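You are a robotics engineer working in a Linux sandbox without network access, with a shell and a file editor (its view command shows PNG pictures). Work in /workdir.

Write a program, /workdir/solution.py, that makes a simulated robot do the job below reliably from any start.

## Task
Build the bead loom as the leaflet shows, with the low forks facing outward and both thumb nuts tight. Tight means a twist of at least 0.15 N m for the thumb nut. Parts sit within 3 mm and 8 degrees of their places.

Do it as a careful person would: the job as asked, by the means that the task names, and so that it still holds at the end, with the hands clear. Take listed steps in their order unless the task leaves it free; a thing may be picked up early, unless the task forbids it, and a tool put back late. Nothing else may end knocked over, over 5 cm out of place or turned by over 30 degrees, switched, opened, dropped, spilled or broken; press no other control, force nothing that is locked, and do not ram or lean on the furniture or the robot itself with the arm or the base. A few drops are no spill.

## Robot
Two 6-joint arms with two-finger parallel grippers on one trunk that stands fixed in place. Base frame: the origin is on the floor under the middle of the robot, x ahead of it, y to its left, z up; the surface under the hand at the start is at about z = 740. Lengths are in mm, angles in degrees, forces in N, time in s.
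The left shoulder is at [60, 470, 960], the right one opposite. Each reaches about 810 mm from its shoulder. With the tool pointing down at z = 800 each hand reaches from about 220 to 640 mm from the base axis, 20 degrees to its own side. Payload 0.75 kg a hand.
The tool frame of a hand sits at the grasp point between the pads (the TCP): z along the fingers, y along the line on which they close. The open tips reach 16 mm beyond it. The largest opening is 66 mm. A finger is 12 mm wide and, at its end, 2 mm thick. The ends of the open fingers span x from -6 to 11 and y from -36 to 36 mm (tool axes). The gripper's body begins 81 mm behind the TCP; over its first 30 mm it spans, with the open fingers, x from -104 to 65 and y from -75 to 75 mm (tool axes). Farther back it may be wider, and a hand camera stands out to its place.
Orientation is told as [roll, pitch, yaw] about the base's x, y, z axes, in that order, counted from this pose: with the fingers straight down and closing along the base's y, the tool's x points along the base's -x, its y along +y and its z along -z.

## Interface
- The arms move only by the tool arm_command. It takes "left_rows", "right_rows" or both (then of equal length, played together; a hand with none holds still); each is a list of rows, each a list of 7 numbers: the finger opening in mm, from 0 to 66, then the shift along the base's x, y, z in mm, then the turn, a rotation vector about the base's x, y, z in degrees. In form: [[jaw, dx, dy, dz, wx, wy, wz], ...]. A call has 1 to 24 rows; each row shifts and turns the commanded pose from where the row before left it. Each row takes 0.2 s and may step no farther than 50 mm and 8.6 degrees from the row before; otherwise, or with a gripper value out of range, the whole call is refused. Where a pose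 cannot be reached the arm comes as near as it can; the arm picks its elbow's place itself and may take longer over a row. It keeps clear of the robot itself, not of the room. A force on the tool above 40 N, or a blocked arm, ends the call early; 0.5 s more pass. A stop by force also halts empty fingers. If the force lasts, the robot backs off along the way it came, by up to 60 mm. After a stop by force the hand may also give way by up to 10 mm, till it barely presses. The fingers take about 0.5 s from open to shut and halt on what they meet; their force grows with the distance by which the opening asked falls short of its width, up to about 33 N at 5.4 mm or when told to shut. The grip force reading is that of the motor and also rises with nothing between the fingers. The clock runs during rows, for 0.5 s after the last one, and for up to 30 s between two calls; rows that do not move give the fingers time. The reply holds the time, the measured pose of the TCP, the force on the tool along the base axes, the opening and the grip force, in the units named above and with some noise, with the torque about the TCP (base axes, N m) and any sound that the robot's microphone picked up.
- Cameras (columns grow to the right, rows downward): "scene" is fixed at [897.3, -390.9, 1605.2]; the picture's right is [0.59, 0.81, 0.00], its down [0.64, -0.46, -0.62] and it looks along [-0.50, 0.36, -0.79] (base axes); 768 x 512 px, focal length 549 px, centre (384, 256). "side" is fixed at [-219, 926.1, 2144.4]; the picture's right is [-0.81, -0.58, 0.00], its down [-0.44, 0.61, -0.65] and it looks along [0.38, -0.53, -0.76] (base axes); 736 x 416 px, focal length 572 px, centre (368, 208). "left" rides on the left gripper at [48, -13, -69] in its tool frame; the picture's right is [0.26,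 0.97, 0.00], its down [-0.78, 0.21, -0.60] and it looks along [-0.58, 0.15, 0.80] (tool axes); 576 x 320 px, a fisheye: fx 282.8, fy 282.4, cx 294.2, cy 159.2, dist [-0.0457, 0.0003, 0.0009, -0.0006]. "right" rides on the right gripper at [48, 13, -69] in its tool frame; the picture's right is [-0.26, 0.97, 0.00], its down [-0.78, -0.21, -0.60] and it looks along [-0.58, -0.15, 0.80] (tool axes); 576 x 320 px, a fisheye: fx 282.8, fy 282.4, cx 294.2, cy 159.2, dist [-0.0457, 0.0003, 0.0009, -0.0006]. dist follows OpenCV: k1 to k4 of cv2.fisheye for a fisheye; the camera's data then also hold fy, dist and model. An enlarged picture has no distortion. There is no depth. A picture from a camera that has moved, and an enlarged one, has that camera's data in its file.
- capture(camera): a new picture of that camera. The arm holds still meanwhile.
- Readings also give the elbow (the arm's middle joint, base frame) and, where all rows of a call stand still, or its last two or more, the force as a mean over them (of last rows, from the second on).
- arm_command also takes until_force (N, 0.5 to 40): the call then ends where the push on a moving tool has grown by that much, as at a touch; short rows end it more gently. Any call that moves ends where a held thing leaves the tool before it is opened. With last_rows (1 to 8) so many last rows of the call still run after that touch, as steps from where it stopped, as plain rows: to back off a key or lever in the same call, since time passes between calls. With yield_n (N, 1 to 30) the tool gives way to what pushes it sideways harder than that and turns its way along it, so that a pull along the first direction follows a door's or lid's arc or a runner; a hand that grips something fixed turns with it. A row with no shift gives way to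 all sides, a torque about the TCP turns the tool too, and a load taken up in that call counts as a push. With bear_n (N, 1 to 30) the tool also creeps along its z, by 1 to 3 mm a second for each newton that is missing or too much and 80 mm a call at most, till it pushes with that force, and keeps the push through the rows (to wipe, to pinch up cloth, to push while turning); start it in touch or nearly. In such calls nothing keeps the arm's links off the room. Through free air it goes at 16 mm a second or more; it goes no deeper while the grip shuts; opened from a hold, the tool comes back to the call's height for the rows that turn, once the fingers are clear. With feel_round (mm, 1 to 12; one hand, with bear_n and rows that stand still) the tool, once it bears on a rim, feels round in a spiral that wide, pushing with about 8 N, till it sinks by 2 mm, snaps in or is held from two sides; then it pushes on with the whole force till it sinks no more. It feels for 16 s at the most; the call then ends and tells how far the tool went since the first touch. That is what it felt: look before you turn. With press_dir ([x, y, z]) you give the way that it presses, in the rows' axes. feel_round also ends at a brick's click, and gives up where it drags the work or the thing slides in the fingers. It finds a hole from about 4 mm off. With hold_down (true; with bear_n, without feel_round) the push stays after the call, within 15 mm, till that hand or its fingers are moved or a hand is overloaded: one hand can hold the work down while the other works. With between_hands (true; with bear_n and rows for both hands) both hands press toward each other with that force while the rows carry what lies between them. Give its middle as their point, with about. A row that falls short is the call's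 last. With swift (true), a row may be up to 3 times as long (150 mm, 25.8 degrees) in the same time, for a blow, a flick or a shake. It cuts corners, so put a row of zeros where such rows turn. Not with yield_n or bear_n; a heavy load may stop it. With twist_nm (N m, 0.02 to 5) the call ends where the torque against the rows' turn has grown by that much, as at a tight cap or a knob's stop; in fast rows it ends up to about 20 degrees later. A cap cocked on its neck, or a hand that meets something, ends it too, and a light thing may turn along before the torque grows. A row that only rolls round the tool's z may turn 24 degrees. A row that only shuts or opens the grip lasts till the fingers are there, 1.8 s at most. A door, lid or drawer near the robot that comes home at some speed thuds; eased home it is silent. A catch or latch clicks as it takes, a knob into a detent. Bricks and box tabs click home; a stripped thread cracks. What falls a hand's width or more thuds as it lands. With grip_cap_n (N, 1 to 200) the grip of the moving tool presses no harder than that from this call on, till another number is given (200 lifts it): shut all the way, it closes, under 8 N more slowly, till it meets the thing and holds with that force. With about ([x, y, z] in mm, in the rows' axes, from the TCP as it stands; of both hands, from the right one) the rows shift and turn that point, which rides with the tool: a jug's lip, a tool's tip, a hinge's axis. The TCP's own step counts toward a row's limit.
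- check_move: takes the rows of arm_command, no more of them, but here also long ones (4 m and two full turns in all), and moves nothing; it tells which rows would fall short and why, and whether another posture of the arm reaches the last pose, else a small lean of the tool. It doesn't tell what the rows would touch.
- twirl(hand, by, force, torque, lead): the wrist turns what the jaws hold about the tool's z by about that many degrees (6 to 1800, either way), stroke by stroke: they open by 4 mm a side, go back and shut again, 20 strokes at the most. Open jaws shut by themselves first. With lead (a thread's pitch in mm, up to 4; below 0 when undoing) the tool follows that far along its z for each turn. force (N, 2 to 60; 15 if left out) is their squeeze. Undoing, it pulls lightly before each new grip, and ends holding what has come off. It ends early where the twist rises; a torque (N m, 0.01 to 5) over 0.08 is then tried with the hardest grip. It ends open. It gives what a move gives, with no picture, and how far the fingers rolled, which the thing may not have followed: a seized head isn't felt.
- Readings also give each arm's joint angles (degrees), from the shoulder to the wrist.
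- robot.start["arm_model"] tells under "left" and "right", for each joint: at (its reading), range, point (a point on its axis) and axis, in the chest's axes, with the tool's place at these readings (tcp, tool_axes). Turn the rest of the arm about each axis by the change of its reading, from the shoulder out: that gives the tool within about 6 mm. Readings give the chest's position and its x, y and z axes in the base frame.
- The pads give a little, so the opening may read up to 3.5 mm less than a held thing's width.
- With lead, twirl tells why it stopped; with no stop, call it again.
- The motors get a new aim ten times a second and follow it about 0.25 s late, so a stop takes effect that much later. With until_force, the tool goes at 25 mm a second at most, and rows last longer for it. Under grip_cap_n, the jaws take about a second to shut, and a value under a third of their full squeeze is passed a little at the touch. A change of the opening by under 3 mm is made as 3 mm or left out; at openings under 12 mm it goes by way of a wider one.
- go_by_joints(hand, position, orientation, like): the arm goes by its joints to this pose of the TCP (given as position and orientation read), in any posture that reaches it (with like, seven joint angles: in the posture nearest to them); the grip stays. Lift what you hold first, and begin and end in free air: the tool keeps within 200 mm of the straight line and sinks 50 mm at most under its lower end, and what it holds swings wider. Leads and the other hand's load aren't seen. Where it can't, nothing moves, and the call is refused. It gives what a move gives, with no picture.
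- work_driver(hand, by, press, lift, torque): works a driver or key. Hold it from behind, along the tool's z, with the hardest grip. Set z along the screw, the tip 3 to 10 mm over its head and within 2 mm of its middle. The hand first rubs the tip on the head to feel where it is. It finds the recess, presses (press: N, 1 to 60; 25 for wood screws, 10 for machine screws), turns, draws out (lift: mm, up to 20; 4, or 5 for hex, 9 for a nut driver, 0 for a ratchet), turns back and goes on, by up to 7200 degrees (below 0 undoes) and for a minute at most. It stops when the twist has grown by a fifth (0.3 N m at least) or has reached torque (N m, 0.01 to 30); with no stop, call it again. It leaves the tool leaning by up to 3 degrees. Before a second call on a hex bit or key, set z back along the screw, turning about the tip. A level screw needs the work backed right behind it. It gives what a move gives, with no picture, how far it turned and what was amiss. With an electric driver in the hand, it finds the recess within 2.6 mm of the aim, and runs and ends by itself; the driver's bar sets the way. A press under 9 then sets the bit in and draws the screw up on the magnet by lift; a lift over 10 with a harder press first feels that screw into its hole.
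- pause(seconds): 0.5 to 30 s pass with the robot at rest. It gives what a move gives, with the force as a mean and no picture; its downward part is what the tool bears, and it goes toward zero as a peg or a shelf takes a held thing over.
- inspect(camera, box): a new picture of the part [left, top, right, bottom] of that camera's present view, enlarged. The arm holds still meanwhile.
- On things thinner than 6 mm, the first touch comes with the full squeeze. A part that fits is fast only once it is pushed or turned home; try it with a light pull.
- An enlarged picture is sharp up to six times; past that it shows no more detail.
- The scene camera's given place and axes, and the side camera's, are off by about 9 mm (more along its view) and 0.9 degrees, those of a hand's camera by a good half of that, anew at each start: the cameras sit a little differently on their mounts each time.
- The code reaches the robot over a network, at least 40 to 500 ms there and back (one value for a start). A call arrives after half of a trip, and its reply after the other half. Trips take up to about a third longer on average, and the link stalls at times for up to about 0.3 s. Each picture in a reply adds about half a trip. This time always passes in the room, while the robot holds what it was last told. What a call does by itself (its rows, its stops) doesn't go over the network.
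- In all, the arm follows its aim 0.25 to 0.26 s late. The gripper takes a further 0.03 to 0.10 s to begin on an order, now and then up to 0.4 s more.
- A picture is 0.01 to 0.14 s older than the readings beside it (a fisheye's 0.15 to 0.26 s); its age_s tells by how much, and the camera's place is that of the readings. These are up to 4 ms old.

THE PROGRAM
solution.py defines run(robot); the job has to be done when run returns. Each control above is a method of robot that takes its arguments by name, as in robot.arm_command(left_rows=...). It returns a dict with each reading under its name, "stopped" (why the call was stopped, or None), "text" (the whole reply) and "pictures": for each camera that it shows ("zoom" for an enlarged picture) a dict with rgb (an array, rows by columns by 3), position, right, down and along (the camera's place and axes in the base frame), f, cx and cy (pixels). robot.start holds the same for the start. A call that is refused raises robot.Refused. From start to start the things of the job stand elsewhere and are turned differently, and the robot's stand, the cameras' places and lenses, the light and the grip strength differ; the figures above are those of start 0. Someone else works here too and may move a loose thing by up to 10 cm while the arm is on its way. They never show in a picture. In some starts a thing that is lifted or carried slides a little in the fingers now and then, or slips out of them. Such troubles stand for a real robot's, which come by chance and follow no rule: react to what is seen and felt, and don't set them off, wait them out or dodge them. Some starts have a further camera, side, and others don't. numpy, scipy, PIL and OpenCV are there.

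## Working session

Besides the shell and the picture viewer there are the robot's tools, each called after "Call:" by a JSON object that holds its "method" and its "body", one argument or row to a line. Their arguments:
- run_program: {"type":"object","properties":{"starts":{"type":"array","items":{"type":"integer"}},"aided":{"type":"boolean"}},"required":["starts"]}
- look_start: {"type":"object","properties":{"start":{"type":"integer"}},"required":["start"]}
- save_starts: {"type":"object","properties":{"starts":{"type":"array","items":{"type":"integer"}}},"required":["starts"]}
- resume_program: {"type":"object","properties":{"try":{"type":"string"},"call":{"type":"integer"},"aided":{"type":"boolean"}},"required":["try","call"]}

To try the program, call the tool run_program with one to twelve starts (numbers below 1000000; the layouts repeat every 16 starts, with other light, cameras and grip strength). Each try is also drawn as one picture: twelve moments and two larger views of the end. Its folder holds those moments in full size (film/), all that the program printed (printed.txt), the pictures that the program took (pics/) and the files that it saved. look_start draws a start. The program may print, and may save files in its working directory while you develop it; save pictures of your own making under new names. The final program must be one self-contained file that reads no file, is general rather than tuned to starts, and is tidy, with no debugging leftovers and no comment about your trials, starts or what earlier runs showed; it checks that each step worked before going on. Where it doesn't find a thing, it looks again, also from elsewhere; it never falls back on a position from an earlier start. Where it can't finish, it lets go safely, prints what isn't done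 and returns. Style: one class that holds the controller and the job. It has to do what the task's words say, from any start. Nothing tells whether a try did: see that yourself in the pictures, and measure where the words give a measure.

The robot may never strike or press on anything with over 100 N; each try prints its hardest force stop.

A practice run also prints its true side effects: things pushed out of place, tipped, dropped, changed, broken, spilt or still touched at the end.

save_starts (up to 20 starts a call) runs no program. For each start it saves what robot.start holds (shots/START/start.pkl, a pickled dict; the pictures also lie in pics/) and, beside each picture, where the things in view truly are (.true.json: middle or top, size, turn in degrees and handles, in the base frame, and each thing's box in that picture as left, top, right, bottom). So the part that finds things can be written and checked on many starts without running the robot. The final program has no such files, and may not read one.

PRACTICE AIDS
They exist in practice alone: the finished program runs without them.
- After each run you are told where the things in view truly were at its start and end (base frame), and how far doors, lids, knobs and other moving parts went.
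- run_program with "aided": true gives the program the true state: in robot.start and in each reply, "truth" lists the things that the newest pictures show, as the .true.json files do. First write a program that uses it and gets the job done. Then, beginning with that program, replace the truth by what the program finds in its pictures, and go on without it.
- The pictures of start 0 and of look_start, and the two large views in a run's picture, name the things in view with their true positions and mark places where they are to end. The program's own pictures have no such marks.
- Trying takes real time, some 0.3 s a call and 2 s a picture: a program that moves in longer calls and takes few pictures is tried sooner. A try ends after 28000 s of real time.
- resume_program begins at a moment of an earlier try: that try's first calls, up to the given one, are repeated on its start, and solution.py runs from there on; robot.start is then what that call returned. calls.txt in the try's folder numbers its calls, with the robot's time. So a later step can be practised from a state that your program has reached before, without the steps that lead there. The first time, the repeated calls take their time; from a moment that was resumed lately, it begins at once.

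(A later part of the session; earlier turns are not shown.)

```bash
cd /workdir && cat src/a_head* src/b_geom* src/c_shapes*
```

```text
"""Builds the bead loom of the leaflet with two soft arms and four cameras."""

import functools
import itertools
import math
from types import SimpleNamespace as Record

import cv2
import numpy as np
from scipy.spatial import ConvexHull


# --------------------------------------------------------------------------- poses

UP = np.array([0.0, 0.0, 1.0])
TOOL_DOWN = np.diag([-1.0, 1.0, -1.0])
RADIAN = math.pi / 180


def rotation(vector):
    """Rotation matrix of a rotation vector in degrees."""
    return cv2.Rodrigues(np.asarray(vector, float) * RADIAN)[0]


def rotation_vector(matrix):
    return cv2.Rodrigues(np.ascontiguousarray(matrix))[0].ravel() / RADIAN


def about_x(angle):
    c, s = math.cos(angle * RADIAN), math.sin(angle * RADIAN)
    return np.array([[1, 0, 0], [0, c, -s], [0, s, c]])


def about_y(angle):
    c, s = math.cos(angle * RADIAN), math.sin(angle * RADIAN)
    return np.array([[c, 0, s], [0, 1, 0], [-s, 0, c]])


def about_z(angle):
    c, s = math.cos(angle * RADIAN), math.sin(angle * RADIAN)
    return np.array([[c, -s, 0], [s, c, 0], [0, 0, 1]])


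def frame(position=(0, 0, 0), axes=None):
    pose = np.eye(4)
    pose[:3, 3] = position
    if axes is not None:
        pose[:3, :3] = axes
    return pose


def flat(x, y, z, yaw=0.0):
    return frame((x, y, z), about_z(yaw))


def inverse(pose):
    return frame(-pose[:3, 3] @ pose[:3, :3], pose[:3, :3].T)


def carry(pose, points):
    return np.asarray(points, float) @ pose[:3, :3].T + pose[:3, 3]


def shifted(pose, shift):
    return frame(pose[:3, 3] + shift, pose[:3, :3])


def nudged(pose, twist):
    """The pose shifted by twist[:3] and turned about its own origin by twist[3:]."""
    return frame(pose[:3, 3] + twist[:3], rotation(twist[3:]) @ pose[:3, :3])


def twist_between(start, end):
    return np.r_[end[:3, 3] - start[:3, 3], rotation_vector(end[:3, :3] @ start[:3, :3].T)]


def length(vector):
    return float(np.linalg.norm(vector))


def unit(vectors):
    vectors = np.asarray(vectors, float)
    return vectors / np.maximum(np.linalg.norm(vectors, axis=-1, keepdims=True), 1e-9)


def angle_between(a, b):
    return math.acos(np.clip(unit(a) @ unit(b), -1, 1)) / RADIAN


def heading(vector):
    return math.atan2(vector[1], vector[0]) / RADIAN


def wrapped(angle):
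    return (angle + 180) % 360 - 180


# --------------------------------------------------------------------------- arm geometry

JOINTS = [0, 1, 3, 4, 5, 6]


def arm_geometry(name, start):
    model = start["arm_model"][name]
    points = np.array(model["point"]) + start["chest position"]
    upper = points[3] - points[1]
    return Record(
        name=name,
        side=1 if name == "right" else -1,
        shoulder=points[1],
        upper=length(upper),
        bend=math.copysign(angle_between(upper, UP), upper[0]) - model["at"][1],
        fore=length(points[5] - points[3]),
        hand=length(np.array(model["tcp"]) - model["point"][5]),
        limits=np.array(model["range"])[JOINTS].T,
    )


def skeleton(arm, q):
    """Elbow, wrist and tool pose at the joint angles q."""
    swing = about_z(arm.side * q[0])
    elbow = arm.shoulder + (swing @ about_y(q[1] + arm.bend))[:, 2] * arm.upper
    forearm = swing @ about_y(q[1] + q[2])
    wrist = elbow + forearm[:, 2] * arm.fore
    axes = forearm @ about_z(arm.side * q[3]) @ about_y(q[4]) @ about_z(arm.side * q[5])
    return elbow, wrist, frame(wrist + axes[:, 2] * arm.hand, axes)


def tool_pose(arm, q):
    return skeleton(arm, q)[2]


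def joint_angles(arm, pose):
    """Elbow-up joint angles for a tool pose; beyond reach, those of the stretched arm."""
    wrist = pose[:3, 3] - pose[:3, 2] * arm.hand - arm.shoulder
    span = min(length(wrist), arm.upper + arm.fore)
    knee = math.acos(max(-1, min(1, (span ** 2 - arm.upper ** 2 - arm.fore ** 2) / (2 * arm.upper * arm.fore))))
    slope = math.atan2(math.hypot(wrist[0], wrist[1]), wrist[2])
    slope -= math.atan2(arm.fore * math.sin(knee), arm.upper + arm.fore * math.cos(knee))
    swing = heading(wrist)
    rest = (about_z(swing) @ about_y((slope + knee) / RADIAN)).T @ pose[:3, :3]
    return np.array([
        arm.side * swing,
        slope / RADIAN - arm.bend,
        knee / RADIAN + arm.bend,
        arm.side * heading(rest[:2, 2]),
        math.acos(max(-1, min(1, rest[2, 2]))) / RADIAN,
        arm.side * heading((-rest[2, 0], rest[2, 1])),
    ])


def jacobian(arm, q):
    """Tool twist (mm, degrees) per degree of each joint."""
    pose = tool_pose(arm, q)
    return np.array([twist_between(pose, tool_pose(arm, q + step)) for step in np.eye(6) * 0.05]).T / 0.05



# --------------------------------------------------------------------------- shapes

TABLE = 740.0
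PLATE = 18.0
STUD_TOP = 67.0
STUDS = {"teal": (-68, -62), "red": (-2, -62)}
RECESS = (66, -60)
RECESS_DEPTH = 7.0
MORTISES = [(122, 80), (122, -20), (-122, 80), (-122, -20)]
SOCKETS = [(48, 36), (48, -36), (-48, 36), (-48, -36)]
TENON = 13.0
SPOOL_HEIGHT = 35.5
SPOOL_FOOT = 20.0
NUT_FOOT = 55.7
LOW_FORK = (16.6, 30.7)
HIGH_FORK = (-13.3, 66.5)


def line(start, end, pitch):
    """Points along an edge, each followed by the edge's direction."""
    start, end = np.asarray(start, float), np.asarray(end, float)
    count = max(1, round(length(end - start) / pitch))
    points = start + np.outer((np.arange(count) + 0.5) / count, end - start)
    return np.c_[points, np.tile(unit(end - start), (count, 1))]


def chain(corners, pitch):
    return np.vstack([line(a, b, pitch) for a, b in zip(corners, corners[1:])])


def rectangle(x, y, z, half_x, half_y, pitch):
    return chain([(x + a * half_x, y + b * half_y, z) for a, b in ((1, 1), (-1, 1), (-1, -1), (1, -1), (1, 1))], pitch)


def ring(x, y, z, radius, pitch):
    angles = np.linspace(0, 2 * math.pi, max(10, round(2 * math.pi * radius / pitch)), endpoint=False)
    cos, sin = np.cos(angles), np.sin(angles)
    return np.c_[x + radius * cos, y + radius * sin, z + 0 * cos, -sin, cos, 0 * cos]


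def hull(corners, shrink=0.25):
    """The planes that bound a convex solid."""
    planes = np.unique(ConvexHull(np.asarray(corners, float)).equations.round(4), axis=0)
    return planes + (0, 0, 0, shrink)


def cuboid(low, high):
    return hull(list(itertools.product(*zip(low, high))))


def drum(x, y, low, high, radius):
    return hull(np.vstack([ring(x, y, z, radius, radius / 3.5)[:, :3] for z in (low, high)]), 0.1)


def rod(start, end, radius):
    return np.array(start, float), np.array(end, float), radius


def bulk(x, y, low, high, half_x, half_y, radius=0.0):
    """A box with rounded upright edges that the hand has to keep clear of."""
    return x, y, (low + high) / 2, half_x, half_y, (high - low) / 2, radius


def shape_of(edges, solids, bulks=(), rods=(), pitch=2.0):
    return Record(edges=np.vstack(edges), solids=list(solids), bulks=np.array(bulks, float), rods=list(rods), pitch=pitch)


def base_shape():
    edges = [rectangle(0, 0, PLATE, 160, 95, 6), ring(*RECESS, PLATE, 22.1, 4)]
    edges += [rectangle(x, y, PLATE, 13.25, 6.25, 3) for x, y in MORTISES]
    studs = STUDS.values()
    return shape_of(edges, [cuboid((-160, -95, 0), (160, 95, PLATE))] + [drum(x, y, PLATE, STUD_TOP, 2.7) for x, y in studs],
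                    [bulk(0, 0, 0, PLATE, 160, 95)] + [bulk(x, y, PLATE, STUD_TOP, 0, 0, 3) for x, y in studs],
                    [rod((x, y, PLATE + 4), (x, y, STUD_TOP - 2), 2.85) for x, y in studs], 4)


def block_shape():
    edges = [rectangle(0, 0, PLATE, 95, 60, 5), rectangle(0, 0, 0, 95, 60, 7)]
    return shape_of(edges, [cuboid((-95, -60, 0), (95, 60, PLATE))], [bulk(0, 0, 0, PLATE, 95, 60)])


def cradle_shape():
    spans = ((-100, -81.2), (-68.8, -29), (-21, 18.8), (31.2, 71), (79, 100))
    edges = [rectangle((a + b) / 2, y, 22, (b - a) / 2, 5, 5) for a, b in spans for y in (-52, 52)]
    edges += [line((x, -47, 6), (x, 47, 6), 5) for x in (-100, 100)] + [line((-100, y, 0), (100, y, 0), 7) for y in (-62, 62)]
    solids = [cuboid((-100, -62, 0), (100, 62, 6))] + [cuboid((-100, y - 5, 0), (100, y + 5, 20)) for y in (-52, 52)]
    return shape_of(edges, solids, [bulk(0, 0, 0, 6, 100, 62)] + [bulk(0, y, 0, 22, 100, 5) for y in (-52, 52)])


def spool_shape():
    top = SPOOL_HEIGHT
    circles = ((top, 16.7), (top - 3, 16.7), (top, 4.7), (3, 16.1), (0, 16.7))
    edges = [ring(0, 0, z, radius, 2) for z, radius in circles] + [ring(0, 0, top - 1, 3.6, 1.5)]
    solids = [drum(0, 0, 0, top - 1.2, 15.9), drum(0, 0, top - 3, top - 1.2, 16.6), drum(0, 0, 0, 3, 16.6)]
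    return shape_of(edges, solids, [bulk(0, 0, 0, top, 0, 0, 17)], [rod((0, 0, 4), (0, 0, top - 4), 16.1)], 1.5)


def nut_shape():
    edges = [ring(0, 0, 13, 11.1, 1.5), ring(0, 0, 13, 3.25, 1), ring(0, 0, 4, 11.6, 2)]
    return shape_of(edges, [drum(0, 0, 4, 11.5, 11.5), drum(0, 0, 4, 13, 11)], [bulk(0, 0, 0, 13, 0, 0, 12)],
                    [rod((0, 0, 5), (0, 0, 11), 11.9)], 1.5)


def cup_shape():
    edges = [ring(0, 0, 28, 21, 2), ring(0, 0, 28, 17.95, 2), ring(0, 0, 1.2, 21, 3)]
    return shape_of(edges, [drum(0, 0, 1, 28, 20.9)], [bulk(0, 0, 0, 28, 0, 0, 21.5)], [rod((0, 0, 3), (0, 0, 26), 21)])


def upright_shape():
    """Its origin is at the root of the tenon, and its x points to the low fork."""
    runs = [[(-24, 0), (-24, 75.5)], [(-22, 77.3), (-18.6, 77.3)], [(-16.6, 75), (-16.6, 67)], [(-10, 67), (-10, 75)],
            [(-8, 77.3), (-4, 77.3)], [(-2, 75.5), (-2, 64.5), (8, 41.5)], [(11.3, 39), (11.3, 31)],
            [(12.9, 27.2), (16.6, 25.7), (20.3, 27.2)], [(22, 31), (22, 39)], [(24, 41.3), (29.5, 41.3)],
            [(32, 38.5), (32, 0), (13, 0)], [(-13, 0), (-24, 0)], [(13, -1), (13, -12)], [(12, -13), (-12, -13)],
            [(-13, -12), (-13, -1)]]
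    edges = [chain([(x, y, z) for x, z in run], 2.5) for run in runs for y in (-6, 6)]
    crossings = ((-24, 0), (32, 0), (-23.4, 76.8), (-2.6, 76.8), (31.2, 40.4), (23.5, 41.3), (-18.3, 77.3), (-8.3, 77.3),
                 (12.5, -12.5), (-12.5, -12.5))
    edges += [line((x, -5, z), (x, 5, z), 2) for x, z in crossings]
    pieces = ([(-24, 0), (32, 0), (32, 25.7), (-24, 25.7)], [(-24, 20), (11.3, 20), (11.3, 34), (-2, 64), (-24, 64)],
              [(22, 20), (32, 20), (32, 39), (29.5, 41), (24, 41), (22, 39)], [(-13, -13), (13, -13), (13, 5), (-13, 5)],
              [(-24, 60), (-16.6, 60), (-16.6, 75), (-18.6, 77), (-22, 77), (-24, 75)],
              [(-10, 60), (-2, 60), (-2, 75), (-4, 77), (-8, 77), (-10, 75)])
    solids = [hull([(x, y, z) for x, z in piece for y in (-6, 6)]) for piece in pieces]
    return shape_of(edges, solids, [bulk(4, 0, -TENON, 42, 28, 6), bulk(-11, 0, 42, 78, 13, 6)])


def shaft_shape(radius, half, pin):
    """A roller or a spring bar along y: a body between two pins."""
    lay = frame(axes=about_x(90))
    circles = [ring(0, 0, side * z, size, 1.5) for side in (-1, 1) for z, size in ((half, radius - 0.5), (60.5, pin))]
    rods = [rod((0, 1 - half, 0), (0, half - 1, 0), radius)] + [rod((0, side * (half + 2), 0), (0, side * 60, 0), pin)
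                                                                for side in (-1, 1)]
    solids = placed([drum(0, 0, -half, half, radius - 0.6), drum(0, 0, -60.5, 60.5, pin - 0.1)], lay)
    return shape_of([moved_edges(edges, lay) for edges in circles], solids,
                    [bulk(0, 0, -radius, radius, radius, half), bulk(0, 0, -pin, pin, pin, 61)], rods)


def moved_edges(edges, pose):
    return np.c_[carry(pose, edges[:, :3]), edges[:, 3:] @ pose[:3, :3].T]


def placed(solids, pose):
    back = inverse(pose)
    return [planes @ back for planes in solids]


def assembly(members):
    """One shape made of (shape, pose) pairs."""
    return shape_of([moved_edges(shape.edges, pose) for shape, pose in members],
                    [solid for shape, pose in members for solid in placed(shape.solids, pose)],
                    rods=[(*carry(pose, (a, b)), radius) for shape, pose in members for a, b, radius in shape.rods], pitch=3)


FINGER_SECTIONS = ((16, -2.1, 7.8, 0, 1.5), (-40, -23, 19, 5.7, 25), (-50, -27, 30, 7, 27), (-62, -27, 30, 7, 27),
                   (-85, -20, 20, 7, 27))
HAND_BOXES = (((-24, -76, -112), (24, 76, -81)), ((-32, -32, -200), (30, 32, -112)), ((-104, -23, -135), (-50, 23, -84)),
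              ((-60, -23, -150), (-20, 23, -115)))


def finger_corners(opening, side):
    """Per cross-section of a finger, from the tip back, its four corners in the tool frame."""
    return np.array([[(x, side * (y + opening / 2), z) for x, y in ((x0, y0), (x1, y0), (x1, y1), (x0, y1))]
                     for z, x0, x1, y0, y1 in FINGER_SECTIONS])


def finger_shape(opening):
    """The straight edges that the fingers show to their own camera."""
    runs = (((8, 1.5, 16), (13.8, 14.3, -13)), ((6.2, 0, 16.2), (-1.2, -0.1, 15.8)), ((-2.1, 0, 15), (-25.4, 6.5, -48)))
    return shape_of([line(*[(x, side * (y + opening / 2), z) for x, y, z in run], 1.2) for run in runs for side in (-1, 1)], [])


@functools.lru_cache(maxsize=None)
def hand_solids(opening):
    fingers = [finger_corners(opening, side) for side in (-1, 1)]
    return ([hull(part.reshape(-1, 3), -0.7) for finger in fingers for part in (finger[:2], finger[1:])]
            + [cuboid(*box) for box in HAND_BOXES])


@functools.lru_cache(maxsize=None)
def hand_points(opening, side):
    """Points all over the hand and its camera, but for the very fingertips, in the tool frame."""
    points = [chain(corners, 7)[:, :3] for finger in (-1, 1) for corners in finger_corners(opening, finger).swapaxes(0, 1)]
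    for low, high in HAND_BOXES + (((40, 13 * side - 13, -96), (66, 13 * side + 13, -66)),):
        grid = np.array(list(itertools.product(*[np.linspace(a, b, round((b - a) / 16) + 1) for a, b in zip(low, high)])))
        points.append(grid[((grid == low) | (grid == high)).any(1)])
    return np.vstack(points)
```

```bash
cd /workdir && cat src/d_sight* src/e_plan*
```

```text
# --------------------------------------------------------------------------- seeing

FAINT = 0.02


def camera_pose(picture):
    left, _, right = np.linalg.svd(np.array([picture["right"], picture["down"], picture["along"]], float).T)
    return frame(picture["position"], left @ right)


def view_of(picture, pose):
    """A picture in logarithmic colours, so that an edge counts the same in light and shade."""
    image = cv2.GaussianBlur(np.log(picture["rgb"].astype(np.float32) + 25), (0, 0), 0.7)
    centre = np.array([picture["cx"], picture["cy"]]) - 0.5
    return Record(image=image, pose=pose, f=picture["f"], centre=centre, spreads=[])


def project(view, points):
    local = (points - view.pose[:3, 3]) @ view.pose[:3, :3]
    return local[..., :2] / np.maximum(local[..., 2:], 1e-3) * view.f + view.centre


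def inside(view, pixels, border=3):
    return ((pixels > border) & (pixels < np.array(view.image.shape[1::-1]) - border)).all(-1)


def sample(image, pixels):
    grid = pixels.reshape(len(pixels), -1, 2).astype(np.float32)
    values = cv2.remap(image, grid, None, cv2.INTER_LINEAR, borderMode=cv2.BORDER_REPLICATE)
    return values.reshape(pixels.shape[:-1] + image.shape[2:])


def hidden(points, eye, solids):
    """Which points lie behind one of the convex solids, each an array of planes."""
    result = np.zeros(len(points), bool)
    for planes in solids:
        near = points @ planes[:, :3].T + planes[:, 3]
        far = planes[:, :3] @ eye + planes[:, 3]
        cross = near / np.where(abs(near - far) < 1e-9, 1e-9, near - far)
        enter = np.where(near > far, cross, 0).max(1)
        leave = np.where(near <= far, cross, 1).min(1)
        result |= np.maximum(enter, 0) < np.minimum(leave, 1)
    return result


def contours(view, shape, pose, blockers):
    """The points and directions, in the shape's frame, of the edges that the view can show."""
    eye = carry(inverse(pose), view.pose[:3, 3])
    pieces = [shape.edges]
    for start, end, radius in shape.rods:
        axis = unit(end - start)
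        across = eye - start - axis * ((eye - start) @ axis)
        part = min(radius / max(length(across), 1e-6), 1)
        for side in (-1, 1):
            offset = radius * (part * unit(across) + side * math.sqrt(1 - part ** 2) * np.cross(axis, unit(across)))
            pieces.append(line(start + offset, end + offset, shape.pitch))
    edges = np.vstack(pieces)
    edges = edges[inside(view, project(view, carry(pose, edges[:, :3])))]
    edges = edges[~hidden(edges[:, :3], eye, shape.solids + placed(blockers, inverse(pose)))]
    edges = edges[np.unique(project(view, carry(pose, edges[:, :3])) // 3 @ (1, 1000), return_index=True)[1]]
    return edges[:, :3], edges[:, 3:]


def imaged(view, pose, points, tangents):
    """Pixels and unit normals of edge points."""
    pixels = project(view, carry(pose, points))
    along = unit(project(view, carry(pose, points + 0.1 * tangents)) - pixels)
    return pixels, along[:, ::-1] * (1, -1)


def edge_profiles(view, pixels, normals, reach):
    """How clearly an edge runs across each normal, at each whole pixel from -reach to reach."""
    along = normals[:, ::-1] * (1, -1)
    grid = (pixels[:, None, None] + normals[:, None, None] * np.arange(-reach - 2, reach + 3)[:, None, None]
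            + along[:, None, None] * np.array([-1.5, 0, 1.5])[:, None])
    colours = sample(view.image, grid)
    across = np.linalg.norm((colours[:, 2:] - colours[:, :-2]).mean(2), axis=-1) / 2
    lengthwise = np.linalg.norm(colours[:, 1:-1, 2] - colours[:, 1:-1, 0], axis=-1) / 3
    return across, across ** 2 / (across ** 2 + 4 * lengthwise ** 2 + FAINT ** 2)


def edge_offsets(view, pixels, normals, width):
    """For each point the offset of the likeliest edge within about width pixels, and its clearness."""
    reach = int(2.5 * width) + 2
    strength, clearness = edge_profiles(view, pixels, normals, reach)
    before, middle, after = strength[:, :-2], strength[:, 1:-1], strength[:, 2:]
    peak = (middle > before) & (middle >= after)
    offsets = np.arange(-reach, reach + 1) + np.where(
        peak, (after - before) / np.maximum(2 * (2 * middle - before - after), 1e-9), 0)
    merit = peak * clearness[:, 1:-1] * np.exp(-0.5 * (offsets / width) ** 2)
    rank = merit * np.minimum(middle, 0.15) ** 0.5
    best = np.arange(len(pixels)), rank.argmax(1)
    return offsets[best], merit[best]


def edge_slopes(view, pose, points, normals):
    """Pixels that each point moves along its normal for a unit twist of the pose."""
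    arms = points @ pose[:3, :3].T
    local = (arms + pose[:3, 3] - view.pose[:3, 3]) @ view.pose[:3, :3]
    depth = local[:, 2:]
    slopes = np.c_[normals, -(normals * local[:, :2]).sum(1, keepdims=True) / depth] * view.f / depth
    slopes = slopes @ view.pose[:3, :3].T
    return np.c_[slopes, np.cross(arms, slopes) * RADIAN]


def refine(view, shape, pose, expected, doubt, blockers=(), width=4.0):
    """Draws the shape's edges onto those of the view; doubt is the covariance about the expected pose."""
    prior = np.linalg.inv(doubt)
    found = Record(pose=pose, weight=np.zeros((6, 6)), score=0.0, count=0)
    for step in range(12):
        if step % 4 == 0:
            points, tangents = contours(view, shape, pose, blockers)
        if len(points) < 8:
            return found
        pixels, normals = imaged(view, pose, points, tangents)
        offsets, merit = edge_offsets(view, pixels, normals, width)
        slopes = edge_slopes(view, pose, points, normals)
        weight = slopes.T * merit / (0.7 * width) ** 2
        change = np.linalg.solve(weight @ slopes + prior, weight @ offsets + prior @ twist_between(pose, expected))
        pose, width = nudged(pose, change), max(1.2, width * 0.78)
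    trust = min(1.0, 80 / len(points))
    return Record(pose=pose, weight=weight @ slopes * trust, score=float(merit.mean()), count=len(points))


def edge_field(image):
    """Per pixel a complex number: its size tells how clear an edge is, its angle twice the edge's normal."""
    across, down = (cv2.Sobel(image, cv2.CV_32F, *order, scale=1 / 8) for order in ((1, 0), (0, 1)))
    doubled = ((across + 1j * down) ** 2).sum(-1)
    return doubled / ((across ** 2 + down ** 2).sum(-1) + FAINT ** 2)


def spread_edges(view, level):
    """For eight directions, how near each pixel of the halved view lies to an edge; each level looks twice as far."""
    if not view.spreads:
        field = edge_field(view.image)
        sharp = [np.maximum((field * np.exp(-0.25j * math.pi * k)).real, 0).astype(np.float32) ** 2 for k in range(8)]
        view.spreads.append(np.array([cv2.pyrDown(cv2.dilate(layer, np.ones((3, 3)))) for layer in sharp]))
    while len(view.spreads) <= level:
        size = 2 ** len(view.spreads) + 1
        disc = cv2.getStructuringElement(cv2.MORPH_ELLIPSE, (size, size))
        view.spreads.append(np.array([cv2.blur(cv2.dilate(layer, disc), (size, size)) for layer in view.spreads[-1]]))
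    return view.spreads[level]


def guesses(view, shape, expected, doubt, blockers):
    """The most promising poses within the doubt, from a swarm that draws together step by step."""
    points, tangents = contours(view, shape, expected, blockers)
    if len(points) < 8:
        return []
    chance = np.random.default_rng(0)
    some = chance.permutation(len(points))[:140]
    pixels, normals = imaged(view, expected, points[some], tangents[some])
    slopes = np.stack([edge_slopes(view, expected, points[some], 0 * normals + axis) for axis in np.eye(2)], 1)
    root = np.linalg.cholesky(doubt)
    slopes = slopes @ root
    layers = np.round(np.arctan2(normals[:, 1], normals[:, 0]) * 8 / math.pi).astype(int) % 8
    moves, ways = np.linalg.eigh(np.einsum("nij,nik->jk", slopes, slopes) / len(some))
    moves = np.sqrt(np.maximum(moves, 1e-6))
    swarm = chance.normal(size=(2500, 6)) * 1.3
    for level in [*range(int(np.clip(math.log2(length(moves) / 4), 0, 3)), -1, -1), 0]:
        nearness = spread_edges(view, level)
        spots = np.rint((pixels + np.einsum("nij,kj->kni", slopes, swarm)) / 2).astype(int)
        spots = np.clip(spots, 0, np.array(nearness.shape[:0:-1]) - 1)
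        merit = nearness[layers, spots[..., 1], spots[..., 0]].mean(1) - 0.003 * (swarm ** 2).sum(1)
        leaders = swarm[distinct((swarm @ ways) * moves, merit, 2.0 * 2 ** level, 12)]
        steps = chance.normal(size=(len(leaders), 120, 6)) * np.minimum(1.6 * 2 ** level / moves, 0.6)
        swarm = np.vstack([leaders, (leaders[:, None] + steps @ ways.T).reshape(-1, 6)])
    return [nudged(expected, root @ twist) for twist in leaders[:4]]


def distinct(places, merit, apart, count):
    """Indices of the best places that lie apart from each other."""
    merit, chosen = np.array(merit, float), []
    while len(chosen) < count and np.isfinite(merit.max()):
        chosen.append(int(merit.argmax()))
        merit[np.linalg.norm(places - places[chosen[-1]], axis=1) < apart] = -np.inf
    return chosen


def locate(view, shape, expected, doubt, blockers=()):
    """The pose within the doubt at which the shape fits the view best."""
    prior = np.linalg.inv(doubt)

    def merit(fit):
        twist = twist_between(expected, fit.pose)
        return fit.score * min(fit.count, 60) / 60 - 0.003 * twist @ prior @ twist

    starts = [expected] + guesses(view, shape, expected, doubt, blockers)
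    return max((refine(view, shape, pose, expected, doubt, blockers) for pose in starts), key=merit)


def spread(*deviations):
    return np.diag(np.array(deviations, float) ** 2)


# --------------------------------------------------------------------------- grips and room

NUT_OFFSET = 2.5
TRUNK_FRONT, TRUNK_TOP = 190.0, 845.0


def grip(point, spin, lean, back, width, cost=0.0):
    """A way to hold a part at a point: spun about the part's z, and leaning about the line on which the fingers close."""
    axes = about_z(spin) @ about_y(lean) @ TOOL_DOWN
    return Record(pose=frame(point - axes[:, 2] * back, axes), width=width, cost=cost + (lean / 30) ** 2, lean=lean)


def round_grips(height, width, leans):
    """Grips across a round part, with the fingertips at about this height."""
    grips = [grip((0, 0, height + abs(lean) / 9), 0, lean, 16 - abs(lean) / 6, width) for lean in leans]
    for hold in grips:
        hold.pose = hold.pose @ frame((-NUT_OFFSET, 0, 0))
    return grips


def upright_grips():
    grips = []
    for lean, spin in itertools.product(range(-45, 46, 9), (0, 180)):
        grips.append(grip((0, 0, 20), spin, lean, 12, 12))
        grips.append(grip((-10, 0, 46), spin, lean, 11, 12, 0.8))
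        grips.append(grip((4, 0, 26), spin + 90, lean, 9, 56, 1.5))
    return grips


def shaft_grips(width):
    return [grip((0, 0, 0), 90, lean, 11 if width < 15 else 9, width) for lean in range(-40, 41, 10)]


def handle_grips():
    """Shut fingertips in a mortise."""
    return [Record(pose=frame(axes=axes) @ frame((-2.8, 0, -7)), width=0, cost=(lean / 22) ** 2)
            for lean in (0, 10, 20, 30) for way in range(0, 360, 30 if lean else 360) for spin in (0, 180)
            for axes in [rotation(about_z(way)[:, 0] * lean) @ about_z(spin) @ TOOL_DOWN]]


def kind(shape, grips=(), turns=(np.eye(4),), stand=0.0, sure=0.5):
    """A sort of thing: its shape, its grips, the turns that leave it the same, the height at which it stands
    on a flat top, and the least score of a true sighting."""
    corners = abs(shape.bulks[:, :3]) + shape.bulks[:, 3:6]
    size = (np.linalg.norm(corners[:, :2], axis=1) + shape.bulks[:, 6]).max()
    return Record(shape=shape, grips=sorted(grips, key=lambda hold: hold.cost), turns=turns, stand=stand, sure=sure, size=size)


def kinds():
    leans = range(-45, 46, 9)
    spins = [flat(0, 0, 0, angle) for angle in range(0, 360, 15)]
    rolls = [frame(axes=about_y(angle) @ about_z(end)) for angle in range(0, 360, 9) for end in (0, 180)]
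    return {
        "base": kind(base_shape()),
        "block": kind(block_shape()),
        "cradle": kind(cradle_shape(), sure=0.4),
        "spool": kind(spool_shape(), round_grips(12, 33, leans), spins, sure=0.4),
        "nut": kind(nut_shape(), round_grips(3, 24, leans), spins, sure=0.4),
        "cup": kind(cup_shape(), round_grips(12, 42, leans), spins, sure=0.4),
        "upright": kind(upright_shape(), upright_grips(), stand=TENON, sure=0.45),
        "roller": kind(shaft_shape(10.8, 42.5, 5), shaft_grips(22), rolls, 10.8, 0.35),
        "bar": kind(shaft_shape(6, 42, 2.5), shaft_grips(12), rolls, 6.0, 0.3),
    }


def seat(sort, pose, depth, colour=None):
    """A place on the base for a sort of part, which goes in by this depth."""
    return Record(sort=sort, pose=pose, depth=depth, colour=colour, thing=None)


def leaflet_steps():
    """The seats on the base, step by step."""
    def shafts(sort, fork, depth):
        return [seat(sort, flat(end * (122 + fork[0]), 30, PLATE + fork[1]), depth) for end in (1, -1)]

    return [
        [seat("spool", flat(*stud, SPOOL_FOOT), STUD_TOP - SPOOL_FOOT, colour) for colour, stud in STUDS.items()],
        [seat("nut", flat(*stud, NUT_FOOT), STUD_TOP - NUT_FOOT) for stud in STUDS.values()],
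        [seat("cup", flat(*RECESS, PLATE - RECESS_DEPTH), RECESS_DEPTH)],
        [seat("upright", flat(x, y, PLATE, 0 if x > 0 else 180), TENON) for x, y in MORTISES],
        shafts("roller", LOW_FORK, 15.6),
        shafts("bar", HIGH_FORK, 13.3),
    ]


def distances(points, bulks):
    """For each point the distance to the nearest bulk, below zero inside one."""
    beyond = abs(points[..., None, :] - bulks[:, :3]) - bulks[:, 3:6]
    sideways = np.linalg.norm(np.maximum(beyond[..., :2], 0), axis=-1) + np.minimum(beyond[..., :2].max(-1), 0) - bulks[:, 6]
    outside = np.hypot(np.maximum(sideways, 0), np.maximum(beyond[..., 2], 0))
    return (outside + np.minimum(np.maximum(sideways, beyond[..., 2]), 0)).min(-1)


def least_distance(points, obstacles):
    """The distance from the points to the nearest obstacle, as far as it is under 40 mm."""
    least = 40.0
    for place, sort in obstacles:
        near = points[np.linalg.norm(points[:, :2] - place[:2, 3], axis=1) < sort.size + 60]
        if len(near):
            least = min(least, distances(carry(inverse(place), near), sort.shape.bulks).min())
    return least


def trunk_distance(points):
    return np.maximum(points[:, 0] - TRUNK_FRONT, points[:, 2] - TRUNK_TOP).min()


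def reach_strain(arm, wrists):
    """What it costs to hold the wrist at these places: nothing well within reach, OUT_OF_REACH and more beyond it."""
    offset = np.asarray(wrists) - arm.shoulder
    spare = arm.upper + arm.fore - np.linalg.norm(offset, axis=-1) - np.maximum(-offset[..., 2] - 10, 0) * 0.35
    return np.where(spare > 13, np.maximum(65 - spare, 0) ** 2 / 1200, OUT_OF_REACH + (13 - spare) * 0.15)


def strain(arm, pose):
    """What it costs to hold the tool at a pose: reach, joint limits and a straight wrist count."""
    cost = float(reach_strain(arm, pose[:3, 3] - pose[:3, 2] * arm.hand))
    if cost >= OUT_OF_REACH:
        return np.inf
    q = joint_angles(arm, pose)
    spare = np.minimum(q - arm.limits[0], arm.limits[1] - q)
    if spare[1:3].min() < 2.5 or spare[3:].min() < 10 or q[4] < 12 or abs(q[3]) > 110:
        return np.inf
    return cost + (max(35 - q[4], 0) / 20) ** 2 + (q[5] / 300) ** 2 + (q[3] / 100) ** 2


def within_reach(arm, pose):
    wrist = pose[:3, 3] - pose[:3, 2] * arm.hand - arm.shoulder
    return shifted(pose, unit(wrist) * min(arm.upper + arm.fore - 11 - length(wrist), 0))


# --------------------------------------------------------------------------- sliding the base

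OUT_OF_REACH = 8.0
PASS_ON = 3.0
SLIDING_RADIUS = 150.0
STRIDE = 10.0


def spun(stands, points):
    """Per stand (x, y, yaw) of the base, where points of the base lie over the table."""
    turn = np.exp(1j * RADIAN * stands[..., 2:])
    place = stands[..., :1] + 1j * stands[..., 1:2] + turn * (points[:, 0] + 1j * points[:, 1])
    return np.stack([place.real, place.imag, TABLE + points[:, 2] + 0 * place.real], -1)


def gaps(stands, points):
    """Per stand of the base, how far points on the table lie outside its outline."""
    local = (points[:, 0] - stands[..., :1] + 1j * (points[:, 1] - stands[..., 1:2])) * np.exp(-1j * RADIAN * stands[..., 2:])
    x, y = abs(local.real) - 160, abs(local.imag) - 95
    return np.hypot(np.maximum(x, 0), np.maximum(y, 0)) + np.minimum(np.maximum(x, y), 0)


def slid(stand, handle, ways, count):
    """The stands that the base passes while a point of it is drawn along each of the ways."""
    stands, track = np.tile(stand, (len(ways), 1)), []
    for _ in range(count):
        lever = spun(stands, handle[None])[:, 0, :2] - stands[:, :2]
        across = lever[:, ::-1] * (-1, 1)
        turn = (across * ways).sum(1, keepdims=True) * STRIDE / (SLIDING_RADIUS ** 2 + handle[:2] @ handle[:2])
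        stands = stands + np.c_[ways * STRIDE - across * turn, turn / RADIAN]
        track.append(stands)
    return np.stack(track, 1)


def wrist_places(arm, pose, grips, turns):
    """Where the wrist may be to hold a part at a pose, and what each choice costs."""
    choices = {}
    for hold, turn in itertools.product(grips, turns):
        tool = pose @ turn @ hold.pose
        lean = angle_between(tool[:3, 2], -UP)
        if lean < 38:
            wrist = tool[:3, 3] - tool[:3, 2] * arm.hand
            key, cost = tuple(np.round(wrist[:2] / 35)), hold.cost + (lean / 30) ** 2
            choices[key] = min(choices.get(key, (np.inf,)), (cost, *wrist))
    choices = np.array(list(choices.values()))
    return choices[:, 1:], choices[:, 0]
```

```bash
cd /workdir && cat src/f_class*
```

```text
# --------------------------------------------------------------------------- the robot at its job

WIDE_LENS = [60, 0, 516, 320]
JOINT_PLAY = np.array([0.3, 0.7, 0.4, 0.05, 0.05, 0.25])
JOINT_STIFFNESS = np.array([0.7, 1.6, 2.9, 0.2, 0.6, 0.26])
SLACK = spread(0.5, 0.5, 0.5, 0.12, 0.12, 0.12)
MODEL_ERROR = spread(0.12, 0.12, 0.12, 0.1, 0.1, 0.1)
SEATED, STANDING = spread(1.5, 1.5, 1.5, 2, 2, 2), spread(2.5, 2.5, 0.15, 0.2, 0.2, 3)
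ROW_SHIFT, ROW_TURN, ROW_ROLL, ROWS = 42.0, 8.0, 23.0, 24
STROKE, LEAD_IN, PITCH = 270.0, 5.3, 1.0
TIGHT, FIRM_TWIST = 0.17, 0.21


class Setback(Exception):
    """A step did not work out."""


def read_pose(reading, name):
    roll, pitch, yaw = reading[name + "_orientation"]
    return frame(reading[name + "_position"], about_z(yaw) @ about_y(pitch) @ about_x(roll) @ TOOL_DOWN)


class LoomBuilder:
    """Keeps one Gaussian belief about arms, cameras and parts, moves the arms by it, and builds the loom."""

    def __init__(self, robot):
        self.robot = robot
        self.mean, self.doubt = np.zeros(0), np.zeros((0, 0))
        self.kinds = kinds()
        self.things = []
        self.arms = [self.new_arm(name) for name in ("left", "right")]
        self.cameras = [Record(name=name, picture=picture, slot=self.unknown(spread(8, 8, 10, 0.8, 0.8, 0.8)))
                        for name, picture in robot.start["pictures"].items() if name in ("scene", "side")]
        self.base = self.new_thing("base", "base")
        self.block = self.new_thing("block", "parts block")
        self.cradle = self.new_thing("cradle", "bar cradle")
        self.spools = {colour: self.new_thing("spool", colour + " spool") for colour in STUDS}
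        self.nuts = [self.new_thing("nut", "thumb nut") for _ in STUDS]
        self.cup = self.new_thing("cup", "bead cup")
        self.uprights = [self.new_thing("upright", "upright") for _ in SOCKETS]
        self.rollers = [self.new_thing("roller", "warp roller") for _ in range(2)]
        self.bars = [self.new_thing("bar", "spring bar") for _ in range(2)]
        self.steps = leaflet_steps()
        self.front, self.back = 300.0, 750.0

    # ----------------------------------------------------------------------- belief

    def unknown(self, doubt):
        """Adds six unknowns to the belief and gives their indices."""
        slot = np.arange(6) + len(self.mean)
        self.mean, self.doubt = np.r_[self.mean, np.zeros(6)], np.pad(self.doubt, (0, 6))
        self.loosen(slot, doubt)
        return slot

    def loosen(self, slot, doubt, memory=1.0):
        """Adds doubt to six unknowns, of whose past value only the given share is kept."""
        self.mean[slot] *= memory
        self.doubt[slot] *= memory
        self.doubt[:, slot] *= memory
        self.doubt[np.ix_(slot, slot)] += doubt

    def new_arm(self, name):
        start = self.robot.start
        arm = arm_geometry(name, start)
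        arm.zeros = self.unknown(spread(1.0, 0.9, 1.1, 3.5, 2.5, 3.0))
        arm.mount = self.unknown(spread(5, 5, 5, 0.3, 0.3, 0.3))
        arm.eye = self.unknown(spread(5, 5, 7, 0.6, 0.6, 0.6))
        arm.slack = self.unknown(SLACK)
        arm.read = read_pose(start, name)
        arm.q = joint_angles(arm, arm.read)
        arm.aim = joint_angles(arm, frame(arm.read[:3, 3] + UP * 6, TOOL_DOWN))
        arm.centre, arm.sag, arm.looked = arm.aim - arm.q, 0.0, arm.q
        arm.jaw = arm.opening = start[name + "_width"]
        arm.lens, arm.tips, arm.gauged = None, [], False
        arm.held, arm.width, arm.free, arm.adrift = None, 0.0, None, False
        return arm

    def new_thing(self, sort, name):
        thing = Record(name=name, sort=sort, kind=self.kinds[sort], slot=self.unknown(np.eye(6)), rest=None, parent=None,
                       holder=None, done=False)
        self.things.append(thing)
        return thing

    def put(self, thing, rest, doubt, parent=None, holder=None):
        """Believes anew that the thing rests at this pose: on the table, on a parent or in a hand."""
        if thing.holder:
            thing.holder.held = None
        if holder:
            holder.held = thing
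        thing.rest, thing.parent, thing.holder = rest, parent, holder
        self.loosen(thing.slot, doubt, 0.0)

    def tool(self, arm, q=None, mean=None):
        """Where the tool truly is when the joints read q."""
        mean = self.mean if mean is None else mean
        pose = tool_pose(arm, (arm.q if q is None else q) + mean[arm.zeros])
        return nudged(self.mounting(arm, mean) @ pose, mean[arm.slack])

    @staticmethod
    def mounting(arm, mean):
        return nudged(frame(arm.shoulder), mean[arm.mount]) @ frame(-arm.shoulder)

    def readings_for(self, arm, pose):
        """What the joints read when the tool truly is at the pose."""
        bare = inverse(self.mounting(arm, self.mean)) @ nudged(pose, -self.mean[arm.slack])
        return joint_angles(arm, bare) - self.mean[arm.zeros]

    def pose(self, thing, mean=None):
        mean = self.mean if mean is None else mean
        own = nudged(thing.rest, mean[thing.slot])
        if thing.holder:
            return self.tool(thing.holder, None, mean) @ own
        return self.pose(thing.parent, mean) @ own if thing.parent else own

    def in_hand(self, thing):
        return nudged(thing.rest, self.mean[thing.slot])

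    def family(self, thing):
        return [thing] + [other for other in self.things if other.parent is thing]

    def known(self):
        return [thing for thing in self.things if thing.rest is not None]

    # ----------------------------------------------------------------------- looking

    def look(self, arm):
        """A view from a hand's camera."""
        picture = self.robot.inspect(camera=arm.name, box=WIDE_LENS)["pictures"]["zoom"]
        if arm.lens is None:
            arm.lens = inverse(arm.read) @ camera_pose(picture)
        memory = math.exp(-length(arm.q - arm.looked) / 40)
        self.loosen(arm.slack, SLACK * (1 - memory ** 2), memory)
        arm.looked = arm.q
        view = view_of(picture, None)
        view.place = lambda mean: self.tool(arm, None, mean) @ nudged(arm.lens, mean[arm.eye])
        view.arm = arm
        if not arm.gauged and arm.opening > 64:
            self.see_fingers(view)
        return view

    def look_from(self, camera, box):
        """An enlarged view from a fixed camera."""
        picture = self.robot.inspect(camera=camera.name, box=[int(edge) for edge in box])["pictures"]["zoom"]
        view, given = view_of(picture, None), camera_pose(picture)
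        view.place = lambda mean: nudged(given, mean[camera.slot])
        view.arm = None
        return view

    def blockers(self, view, spared):
        """The solids that may hide something from the view: the arms and all things but the spared ones."""
        solids = []
        for arm in self.arms:
            solids += placed(hand_solids(round(arm.opening)), self.tool(arm))
            if arm is not view.arm:
                elbow, wrist, _ = skeleton(arm, arm.q)
                corners = np.array(list(itertools.product((-32, 32), repeat=3)))
                solids += [hull(np.vstack([corners + a, corners + b])) for a, b in ((arm.shoulder, elbow), (elbow, wrist))]
        for thing in self.known():
            if not any(thing is other for other in spared):
                solids += placed(thing.kind.shape.solids, self.pose(thing))
        return solids

    def sight(self, view, shape, where, blockers):
        """Fits a shape whose pose is where(mean) to the view, without changing the belief."""
        view.pose = view.place(self.mean)
        expected = where(self.mean)
        slopes = np.zeros((6, len(self.mean)))
        for index in range(0, len(self.mean), 6):
            for offset, step in enumerate([None] + list(np.eye(6))):
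                mean = self.mean.copy()
                mean[index:index + 6] += 0.01 * (np.arange(1, 7) ** 0.5 if step is None else step)
                twist = twist_between(expected, view.pose @ inverse(view.place(mean)) @ where(mean)) / 0.01
                if step is not None:
                    slopes[:, index + offset - 1] = twist
                elif abs(twist).max() < 1e-4:
                    break
        doubt = slopes @ self.doubt @ slopes.T + MODEL_ERROR
        fit = locate(view, shape, expected, doubt, blockers)
        fit.doubt, fit.slopes, fit.twist = doubt, slopes, twist_between(expected, fit.pose)
        fit.surprise = math.sqrt(fit.twist @ np.linalg.solve(doubt, fit.twist))
        return fit

    def learn(self, fit):
        gain = self.doubt @ fit.slopes.T @ np.linalg.inv(fit.doubt)
        settled = np.linalg.inv(np.linalg.inv(fit.doubt) + fit.weight)
        self.mean = self.mean + gain @ fit.twist
        self.doubt = self.doubt - gain @ (fit.doubt - settled) @ gain.T

    def observe(self, view, thing, whole=False):
        """Measures a thing, or with whole also what it carries, in a view; tells whether it was seen where it is believed."""
        members = self.family(thing) if whole else [thing]
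        shape = assembly([(member.kind.shape, inverse(self.pose(thing)) @ self.pose(member)) for member in members])
        shape.pitch = thing.kind.shape.pitch
        blockers = self.blockers(view, members)
        fit = self.sight(view, shape, lambda mean: self.pose(thing, mean), blockers)
        if fit.count < 20 or fit.score < thing.kind.sure:
            return False
        self.learn(fit)
        return True

    def see_fingers(self, view):
        """Learns from the open fingers' edges how the camera sits on the hand, once three views agree on it."""
        arm = view.arm
        fit = self.sight(view, finger_shape(arm.opening), lambda mean: self.tool(arm, None, mean), [])
        if fit.score > 0.8:
            arm.tips.append(carry(inverse(view.pose) @ fit.pose, (3, 0, 16)))
            if sum(length(tip - arm.tips[-1]) < 0.6 for tip in arm.tips) >= 3:
                self.learn(fit)
                arm.gauged = True

    # ----------------------------------------------------------------------- moving

    def note(self, reading):
        for arm in self.arms:
            arm.read = read_pose(reading, arm.name)
            arm.q, arm.opening = joint_angles(arm, arm.read), reading[arm.name + "_width"]
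            arm.force, arm.twist = np.array(reading[arm.name + "_force"]), -arm.read[:3, 2] @ reading[arm.name + "_moment"]
            arm.joints = list(reading[arm.name + "_joint angles"])

    def play(self, arm, aims, rest=0, **options):
        """Moves the arm's aim through these joint angles; tells whether it ran to the end."""
        rows = []
        for start, end in zip([arm.aim] + list(aims), aims):
            count, excess = 1, 2.0
            turn = ROW_TURN if abs(end - start)[:5].max() > 1e-9 else ROW_ROLL
            while excess > 1:
                poses = [tool_pose(arm, q) for q in np.linspace(start, end, count + 1)]
                steps = np.array([twist_between(a, b) for a, b in zip(poses, poses[1:])])
                excess = max(np.linalg.norm(steps[:, :3], axis=1).max() / ROW_SHIFT,
                             np.linalg.norm(steps[:, 3:], axis=1).max() / turn)
                count = math.ceil(count * excess)
            rows += steps.tolist()
        rows = [[float(arm.jaw)] + row for row in rows + [[0.0] * 6] * rest]
        before = arm.q
        for first in range(0, len(rows), ROWS):
            reading = self.robot.arm_command(**{arm.name + "_rows": rows[first:first + ROWS]}, **options)
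            self.note(reading)
            if reading["stopped"] or "out of reach" in reading["text"]:
                for either in self.arms:
                    either.adrift = True
                self.take_aim(arm)
                return False
        if len(aims):
            arm.aim = aims[-1]
        lag, moved = arm.aim - arm.q, arm.q - before
        if moved[1] > 0.35 and arm.force[2] < 8:
            arm.sag = lag[1]
        arm.centre = np.where(abs(moved) > 0.15, lag - np.sign(moved) * JOINT_PLAY,
                              np.clip(arm.centre, lag - JOINT_PLAY, lag + JOINT_PLAY))
        return True

    def take_aim(self, arm):
        """A call that ends early leaves the commanded poses unknown; this sets one to hold its arm where it is."""
        arm.aim = arm.q + arm.centre
        pose = tool_pose(arm, arm.aim)
        axes = pose[:3, :3] @ TOOL_DOWN
        angles = [heading(axes[2, :0:-1]), -math.asin(axes[2, 0]) / RADIAN, heading(axes[:2, 0])]
        try:
            self.note(self.robot.go_by_joints(hand=arm.name, position=pose[:3, 3].tolist(), orientation=angles, like=arm.joints))
            arm.adrift = False
        except self.robot.Refused:
            arm.aim = arm.q

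    def aim_for(self, arm, q, start):
        """The aim under which the joints, coming from start, stop at q in spite of friction and sag."""
        way = q - start
        share = np.clip(abs(way) / 0.08, 0, 1) ** 2
        return q + share * (arm.centre + np.sign(way) * JOINT_PLAY) + (1 - share) * (arm.aim - arm.q)

    def steer(self, arm, *poses, rest=0):
        """A short move through free air, by way of these poses."""
        stops = [arm.q] + [self.readings_for(arm, within_reach(arm, pose)) for pose in poses]
        self.nudge(arm, [self.aim_for(arm, q, before) for before, q in zip(stops, stops[1:])], rest, keep=0.0)
        arm.free = None

    def nudge(self, arm, aims, rest=0, keep=1.0):
        """Plays aims that may meet a load; of the known sag, which a load would falsify, this share is kept."""
        centre = arm.centre
        if not self.play(arm, aims, rest):
            raise Setback("the arm was stopped")
        arm.centre = arm.centre + keep * (centre - arm.centre)

    def set_jaw(self, arm, opening):
        arm.jaw = float(np.clip(opening, 0, 66))
        self.nudge(arm, [], 2)

    def clearance(self, arm, pose, opening, obstacles, load=None):
        """The least distance from the hand, and its load, to the obstacles, the table, the trunk and the leaflet."""
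        points = hand_points(round(opening), arm.side)
        points = carry(pose, points if load is None else np.vstack([points, load]))
        heights = points[:, 2] - TABLE
        behind = (self.back + 0.35 * heights - points[:, 0])[heights < 330]
        near = least_distance(points[heights < 135], obstacles)
        return min(behind.min(initial=40), trunk_distance(points), heights.min(), near)

    def obstacles(self, spared=()):
        return [(self.pose(thing), thing.kind) for thing in self.known()
                if not thing.holder and not any(thing is other for other in spared)]

    def travel(self, arm, pose, rest=0):
        """Goes up, across and down to a pose, as low as the things on the table allow."""
        for other in self.arms:
            if other is not arm:
                self.park(other)
        self.fly(arm, pose)
        self.steer(arm, pose, rest=rest)

    def fly(self, arm, pose):
        if arm.adrift:
            self.take_aim(arm)
        obstacles, start = self.obstacles(), self.tool(arm)
        load = carry(self.in_hand(arm.held), arm.held.kind.shape.edges[::6, :3]) if arm.held else None
        opening = arm.opening if arm.held else max(arm.jaw, arm.opening)
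        for height in np.arange(min(start[2, 3], pose[2, 3]), TABLE + 330, 20):
            ends = [self.readings_for(arm, within_reach(arm, shifted(end, UP * max(height - end[2, 3], 0))))
                    for end in (start, pose)]
            count = int(abs(ends[1] - ends[0]) @ (0.5, 0.4, 0.3, 0.2, 0.2, 0.1)) + 3
            if all(self.clearance(arm, self.tool(arm, q), opening, obstacles, load) > 22 for q in np.linspace(*ends, count)):
                break
        last = self.readings_for(arm, within_reach(arm, shifted(pose, UP * min(max(height - pose[2, 3], 0), 15))))
        stops = [arm.q, ends[0], ends[1], last]
        aims = [self.aim_for(arm, q, before) for before, q in zip(stops, stops[1:]) if abs(q - before).max() > 0.3]
        if aims:
            self.nudge(arm, aims, keep=0.0)

    def park(self, arm):
        home = frame(arm.shoulder + (230, -20 * arm.side, 20), TOOL_DOWN)
        if length(self.tool(arm)[:3, 3] - home[:3, 3]) > 40:
            self.fly(arm, home)

    def point_slopes(self, arm, point):
        """Shift of a point of the tool, and turn of the tool, per degree of each joint."""
        slopes = jacobian(arm, arm.q)
        slopes[:3] += np.cross(slopes[3:].T * RADIAN, self.tool(arm)[:3, :3] @ point).T
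        return slopes

    def sink(self, arm, goal, point, step, gain=0.6):
        """Lowers the tool by a step while the wrist, whose joints have the least play, keeps a point of it over its goal.

        Tells whether the tool has come to bear on something."""
        slopes, height = self.point_slopes(arm, point), self.miss(arm, goal, point)[1]
        change = np.linalg.solve(slopes, [0, 0, -step, 0, 0, 0])
        change[3:5] += np.linalg.solve(slopes[:2, 3:5], gain * (carry(goal, point) - carry(self.tool(arm), point))[:2])
        if step >= 1:
            change[1] += max(arm.sag - (arm.aim - arm.q)[1] - 0.25, 0)
        centre = arm.centre
        shake = [arm.aim + change + (0, 0, 0, 0, 0, 2.5)] if step < 1 else []
        self.nudge(arm, shake + [arm.aim + change], keep=0.4)
        sunk = height - self.miss(arm, goal, point)[1]
        if sunk > 0.6 * step + 0.3 or not arm.free:
            arm.free = Record(force=min(arm.force[2], arm.free.force + 2 if arm.free else 8), lag=arm.aim - arm.q, owed=0.0)
        elif step:
            arm.centre = centre
            arm.free.owed += step - sunk
        return arm.force[2] > arm.free.force + 8 or (sunk < 0.6 and arm.free.owed > 8)

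    def miss(self, arm, goal, point):
        """How far a point of the tool lies beside and above its goal."""
        offset = carry(self.tool(arm), point) - carry(goal, point)
        return length(offset[:2]), offset[2]

    def settle(self, arm, goal, point, height, tolerance):
        """Comes down to this height above the goal with the point right over it, or until the hand touches."""
        patience = 5
        for _ in range(20):
            beside, above = self.miss(arm, goal, point)
            left = above - height
            if left < 0.8:
                patience -= 1
                if beside < tolerance or patience < 0:
                    break
            if left > 22 or beside > 5:
                self.steer(arm, shifted(goal, UP * (height + max(left / 2.5, 9))))
            elif self.sink(arm, goal, point, np.clip(left - 0.5, 0, max(2.0, 0.45 * left))):
                self.unload(arm)
                break
        beside, above = self.miss(arm, goal, point)
        if beside > 2.5 or above > height + 3.5:
            raise Setback("the hand did not come to rest at its goal")

    def lower(self, arm, goal, point, mouth):
        """Lowers the tool until it is at its goal or bears lightly on something, and gives the height that is left."""
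        above = self.miss(arm, goal, point)[1]
        for _ in range(30):
            step = 2.5 if above > mouth - 5 else np.clip(above - 3, 2.5, 8)
            bearing = self.sink(arm, goal, point, step, 0.5 if above > mouth else 0.0)
            above = self.miss(arm, goal, point)[1]
            if bearing or above < -0.5 or (above < 1.5 and arm.free.owed > 3):
                break
        return above

    def unload(self, arm):
        """Takes back what the aim has gone on since the hand last sank freely."""
        self.nudge(arm, [arm.q + arm.free.lag])
        arm.free.owed = 0.0

    def stir(self, arm, point, radius):
        """Moves a point of the tool round a small level circle, so that a part that bears on a rim drops in."""
        slopes = self.point_slopes(arm, point)[:2, 3:5]
        self.nudge(arm, [arm.aim + np.r_[0, 0, 0, np.linalg.solve(slopes, about_z(angle)[:2, 0] * radius), 0]
                         for angle in range(0, 405, 45)] + [arm.aim])

    def rise(self, arm, height, rest=0):
        start = self.tool(arm)
        self.steer(arm, shifted(start, UP * min(5, height / 2)))
        self.steer(arm, shifted(start, UP * height * 0.4), shifted(start, UP * height), rest=rest)
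```

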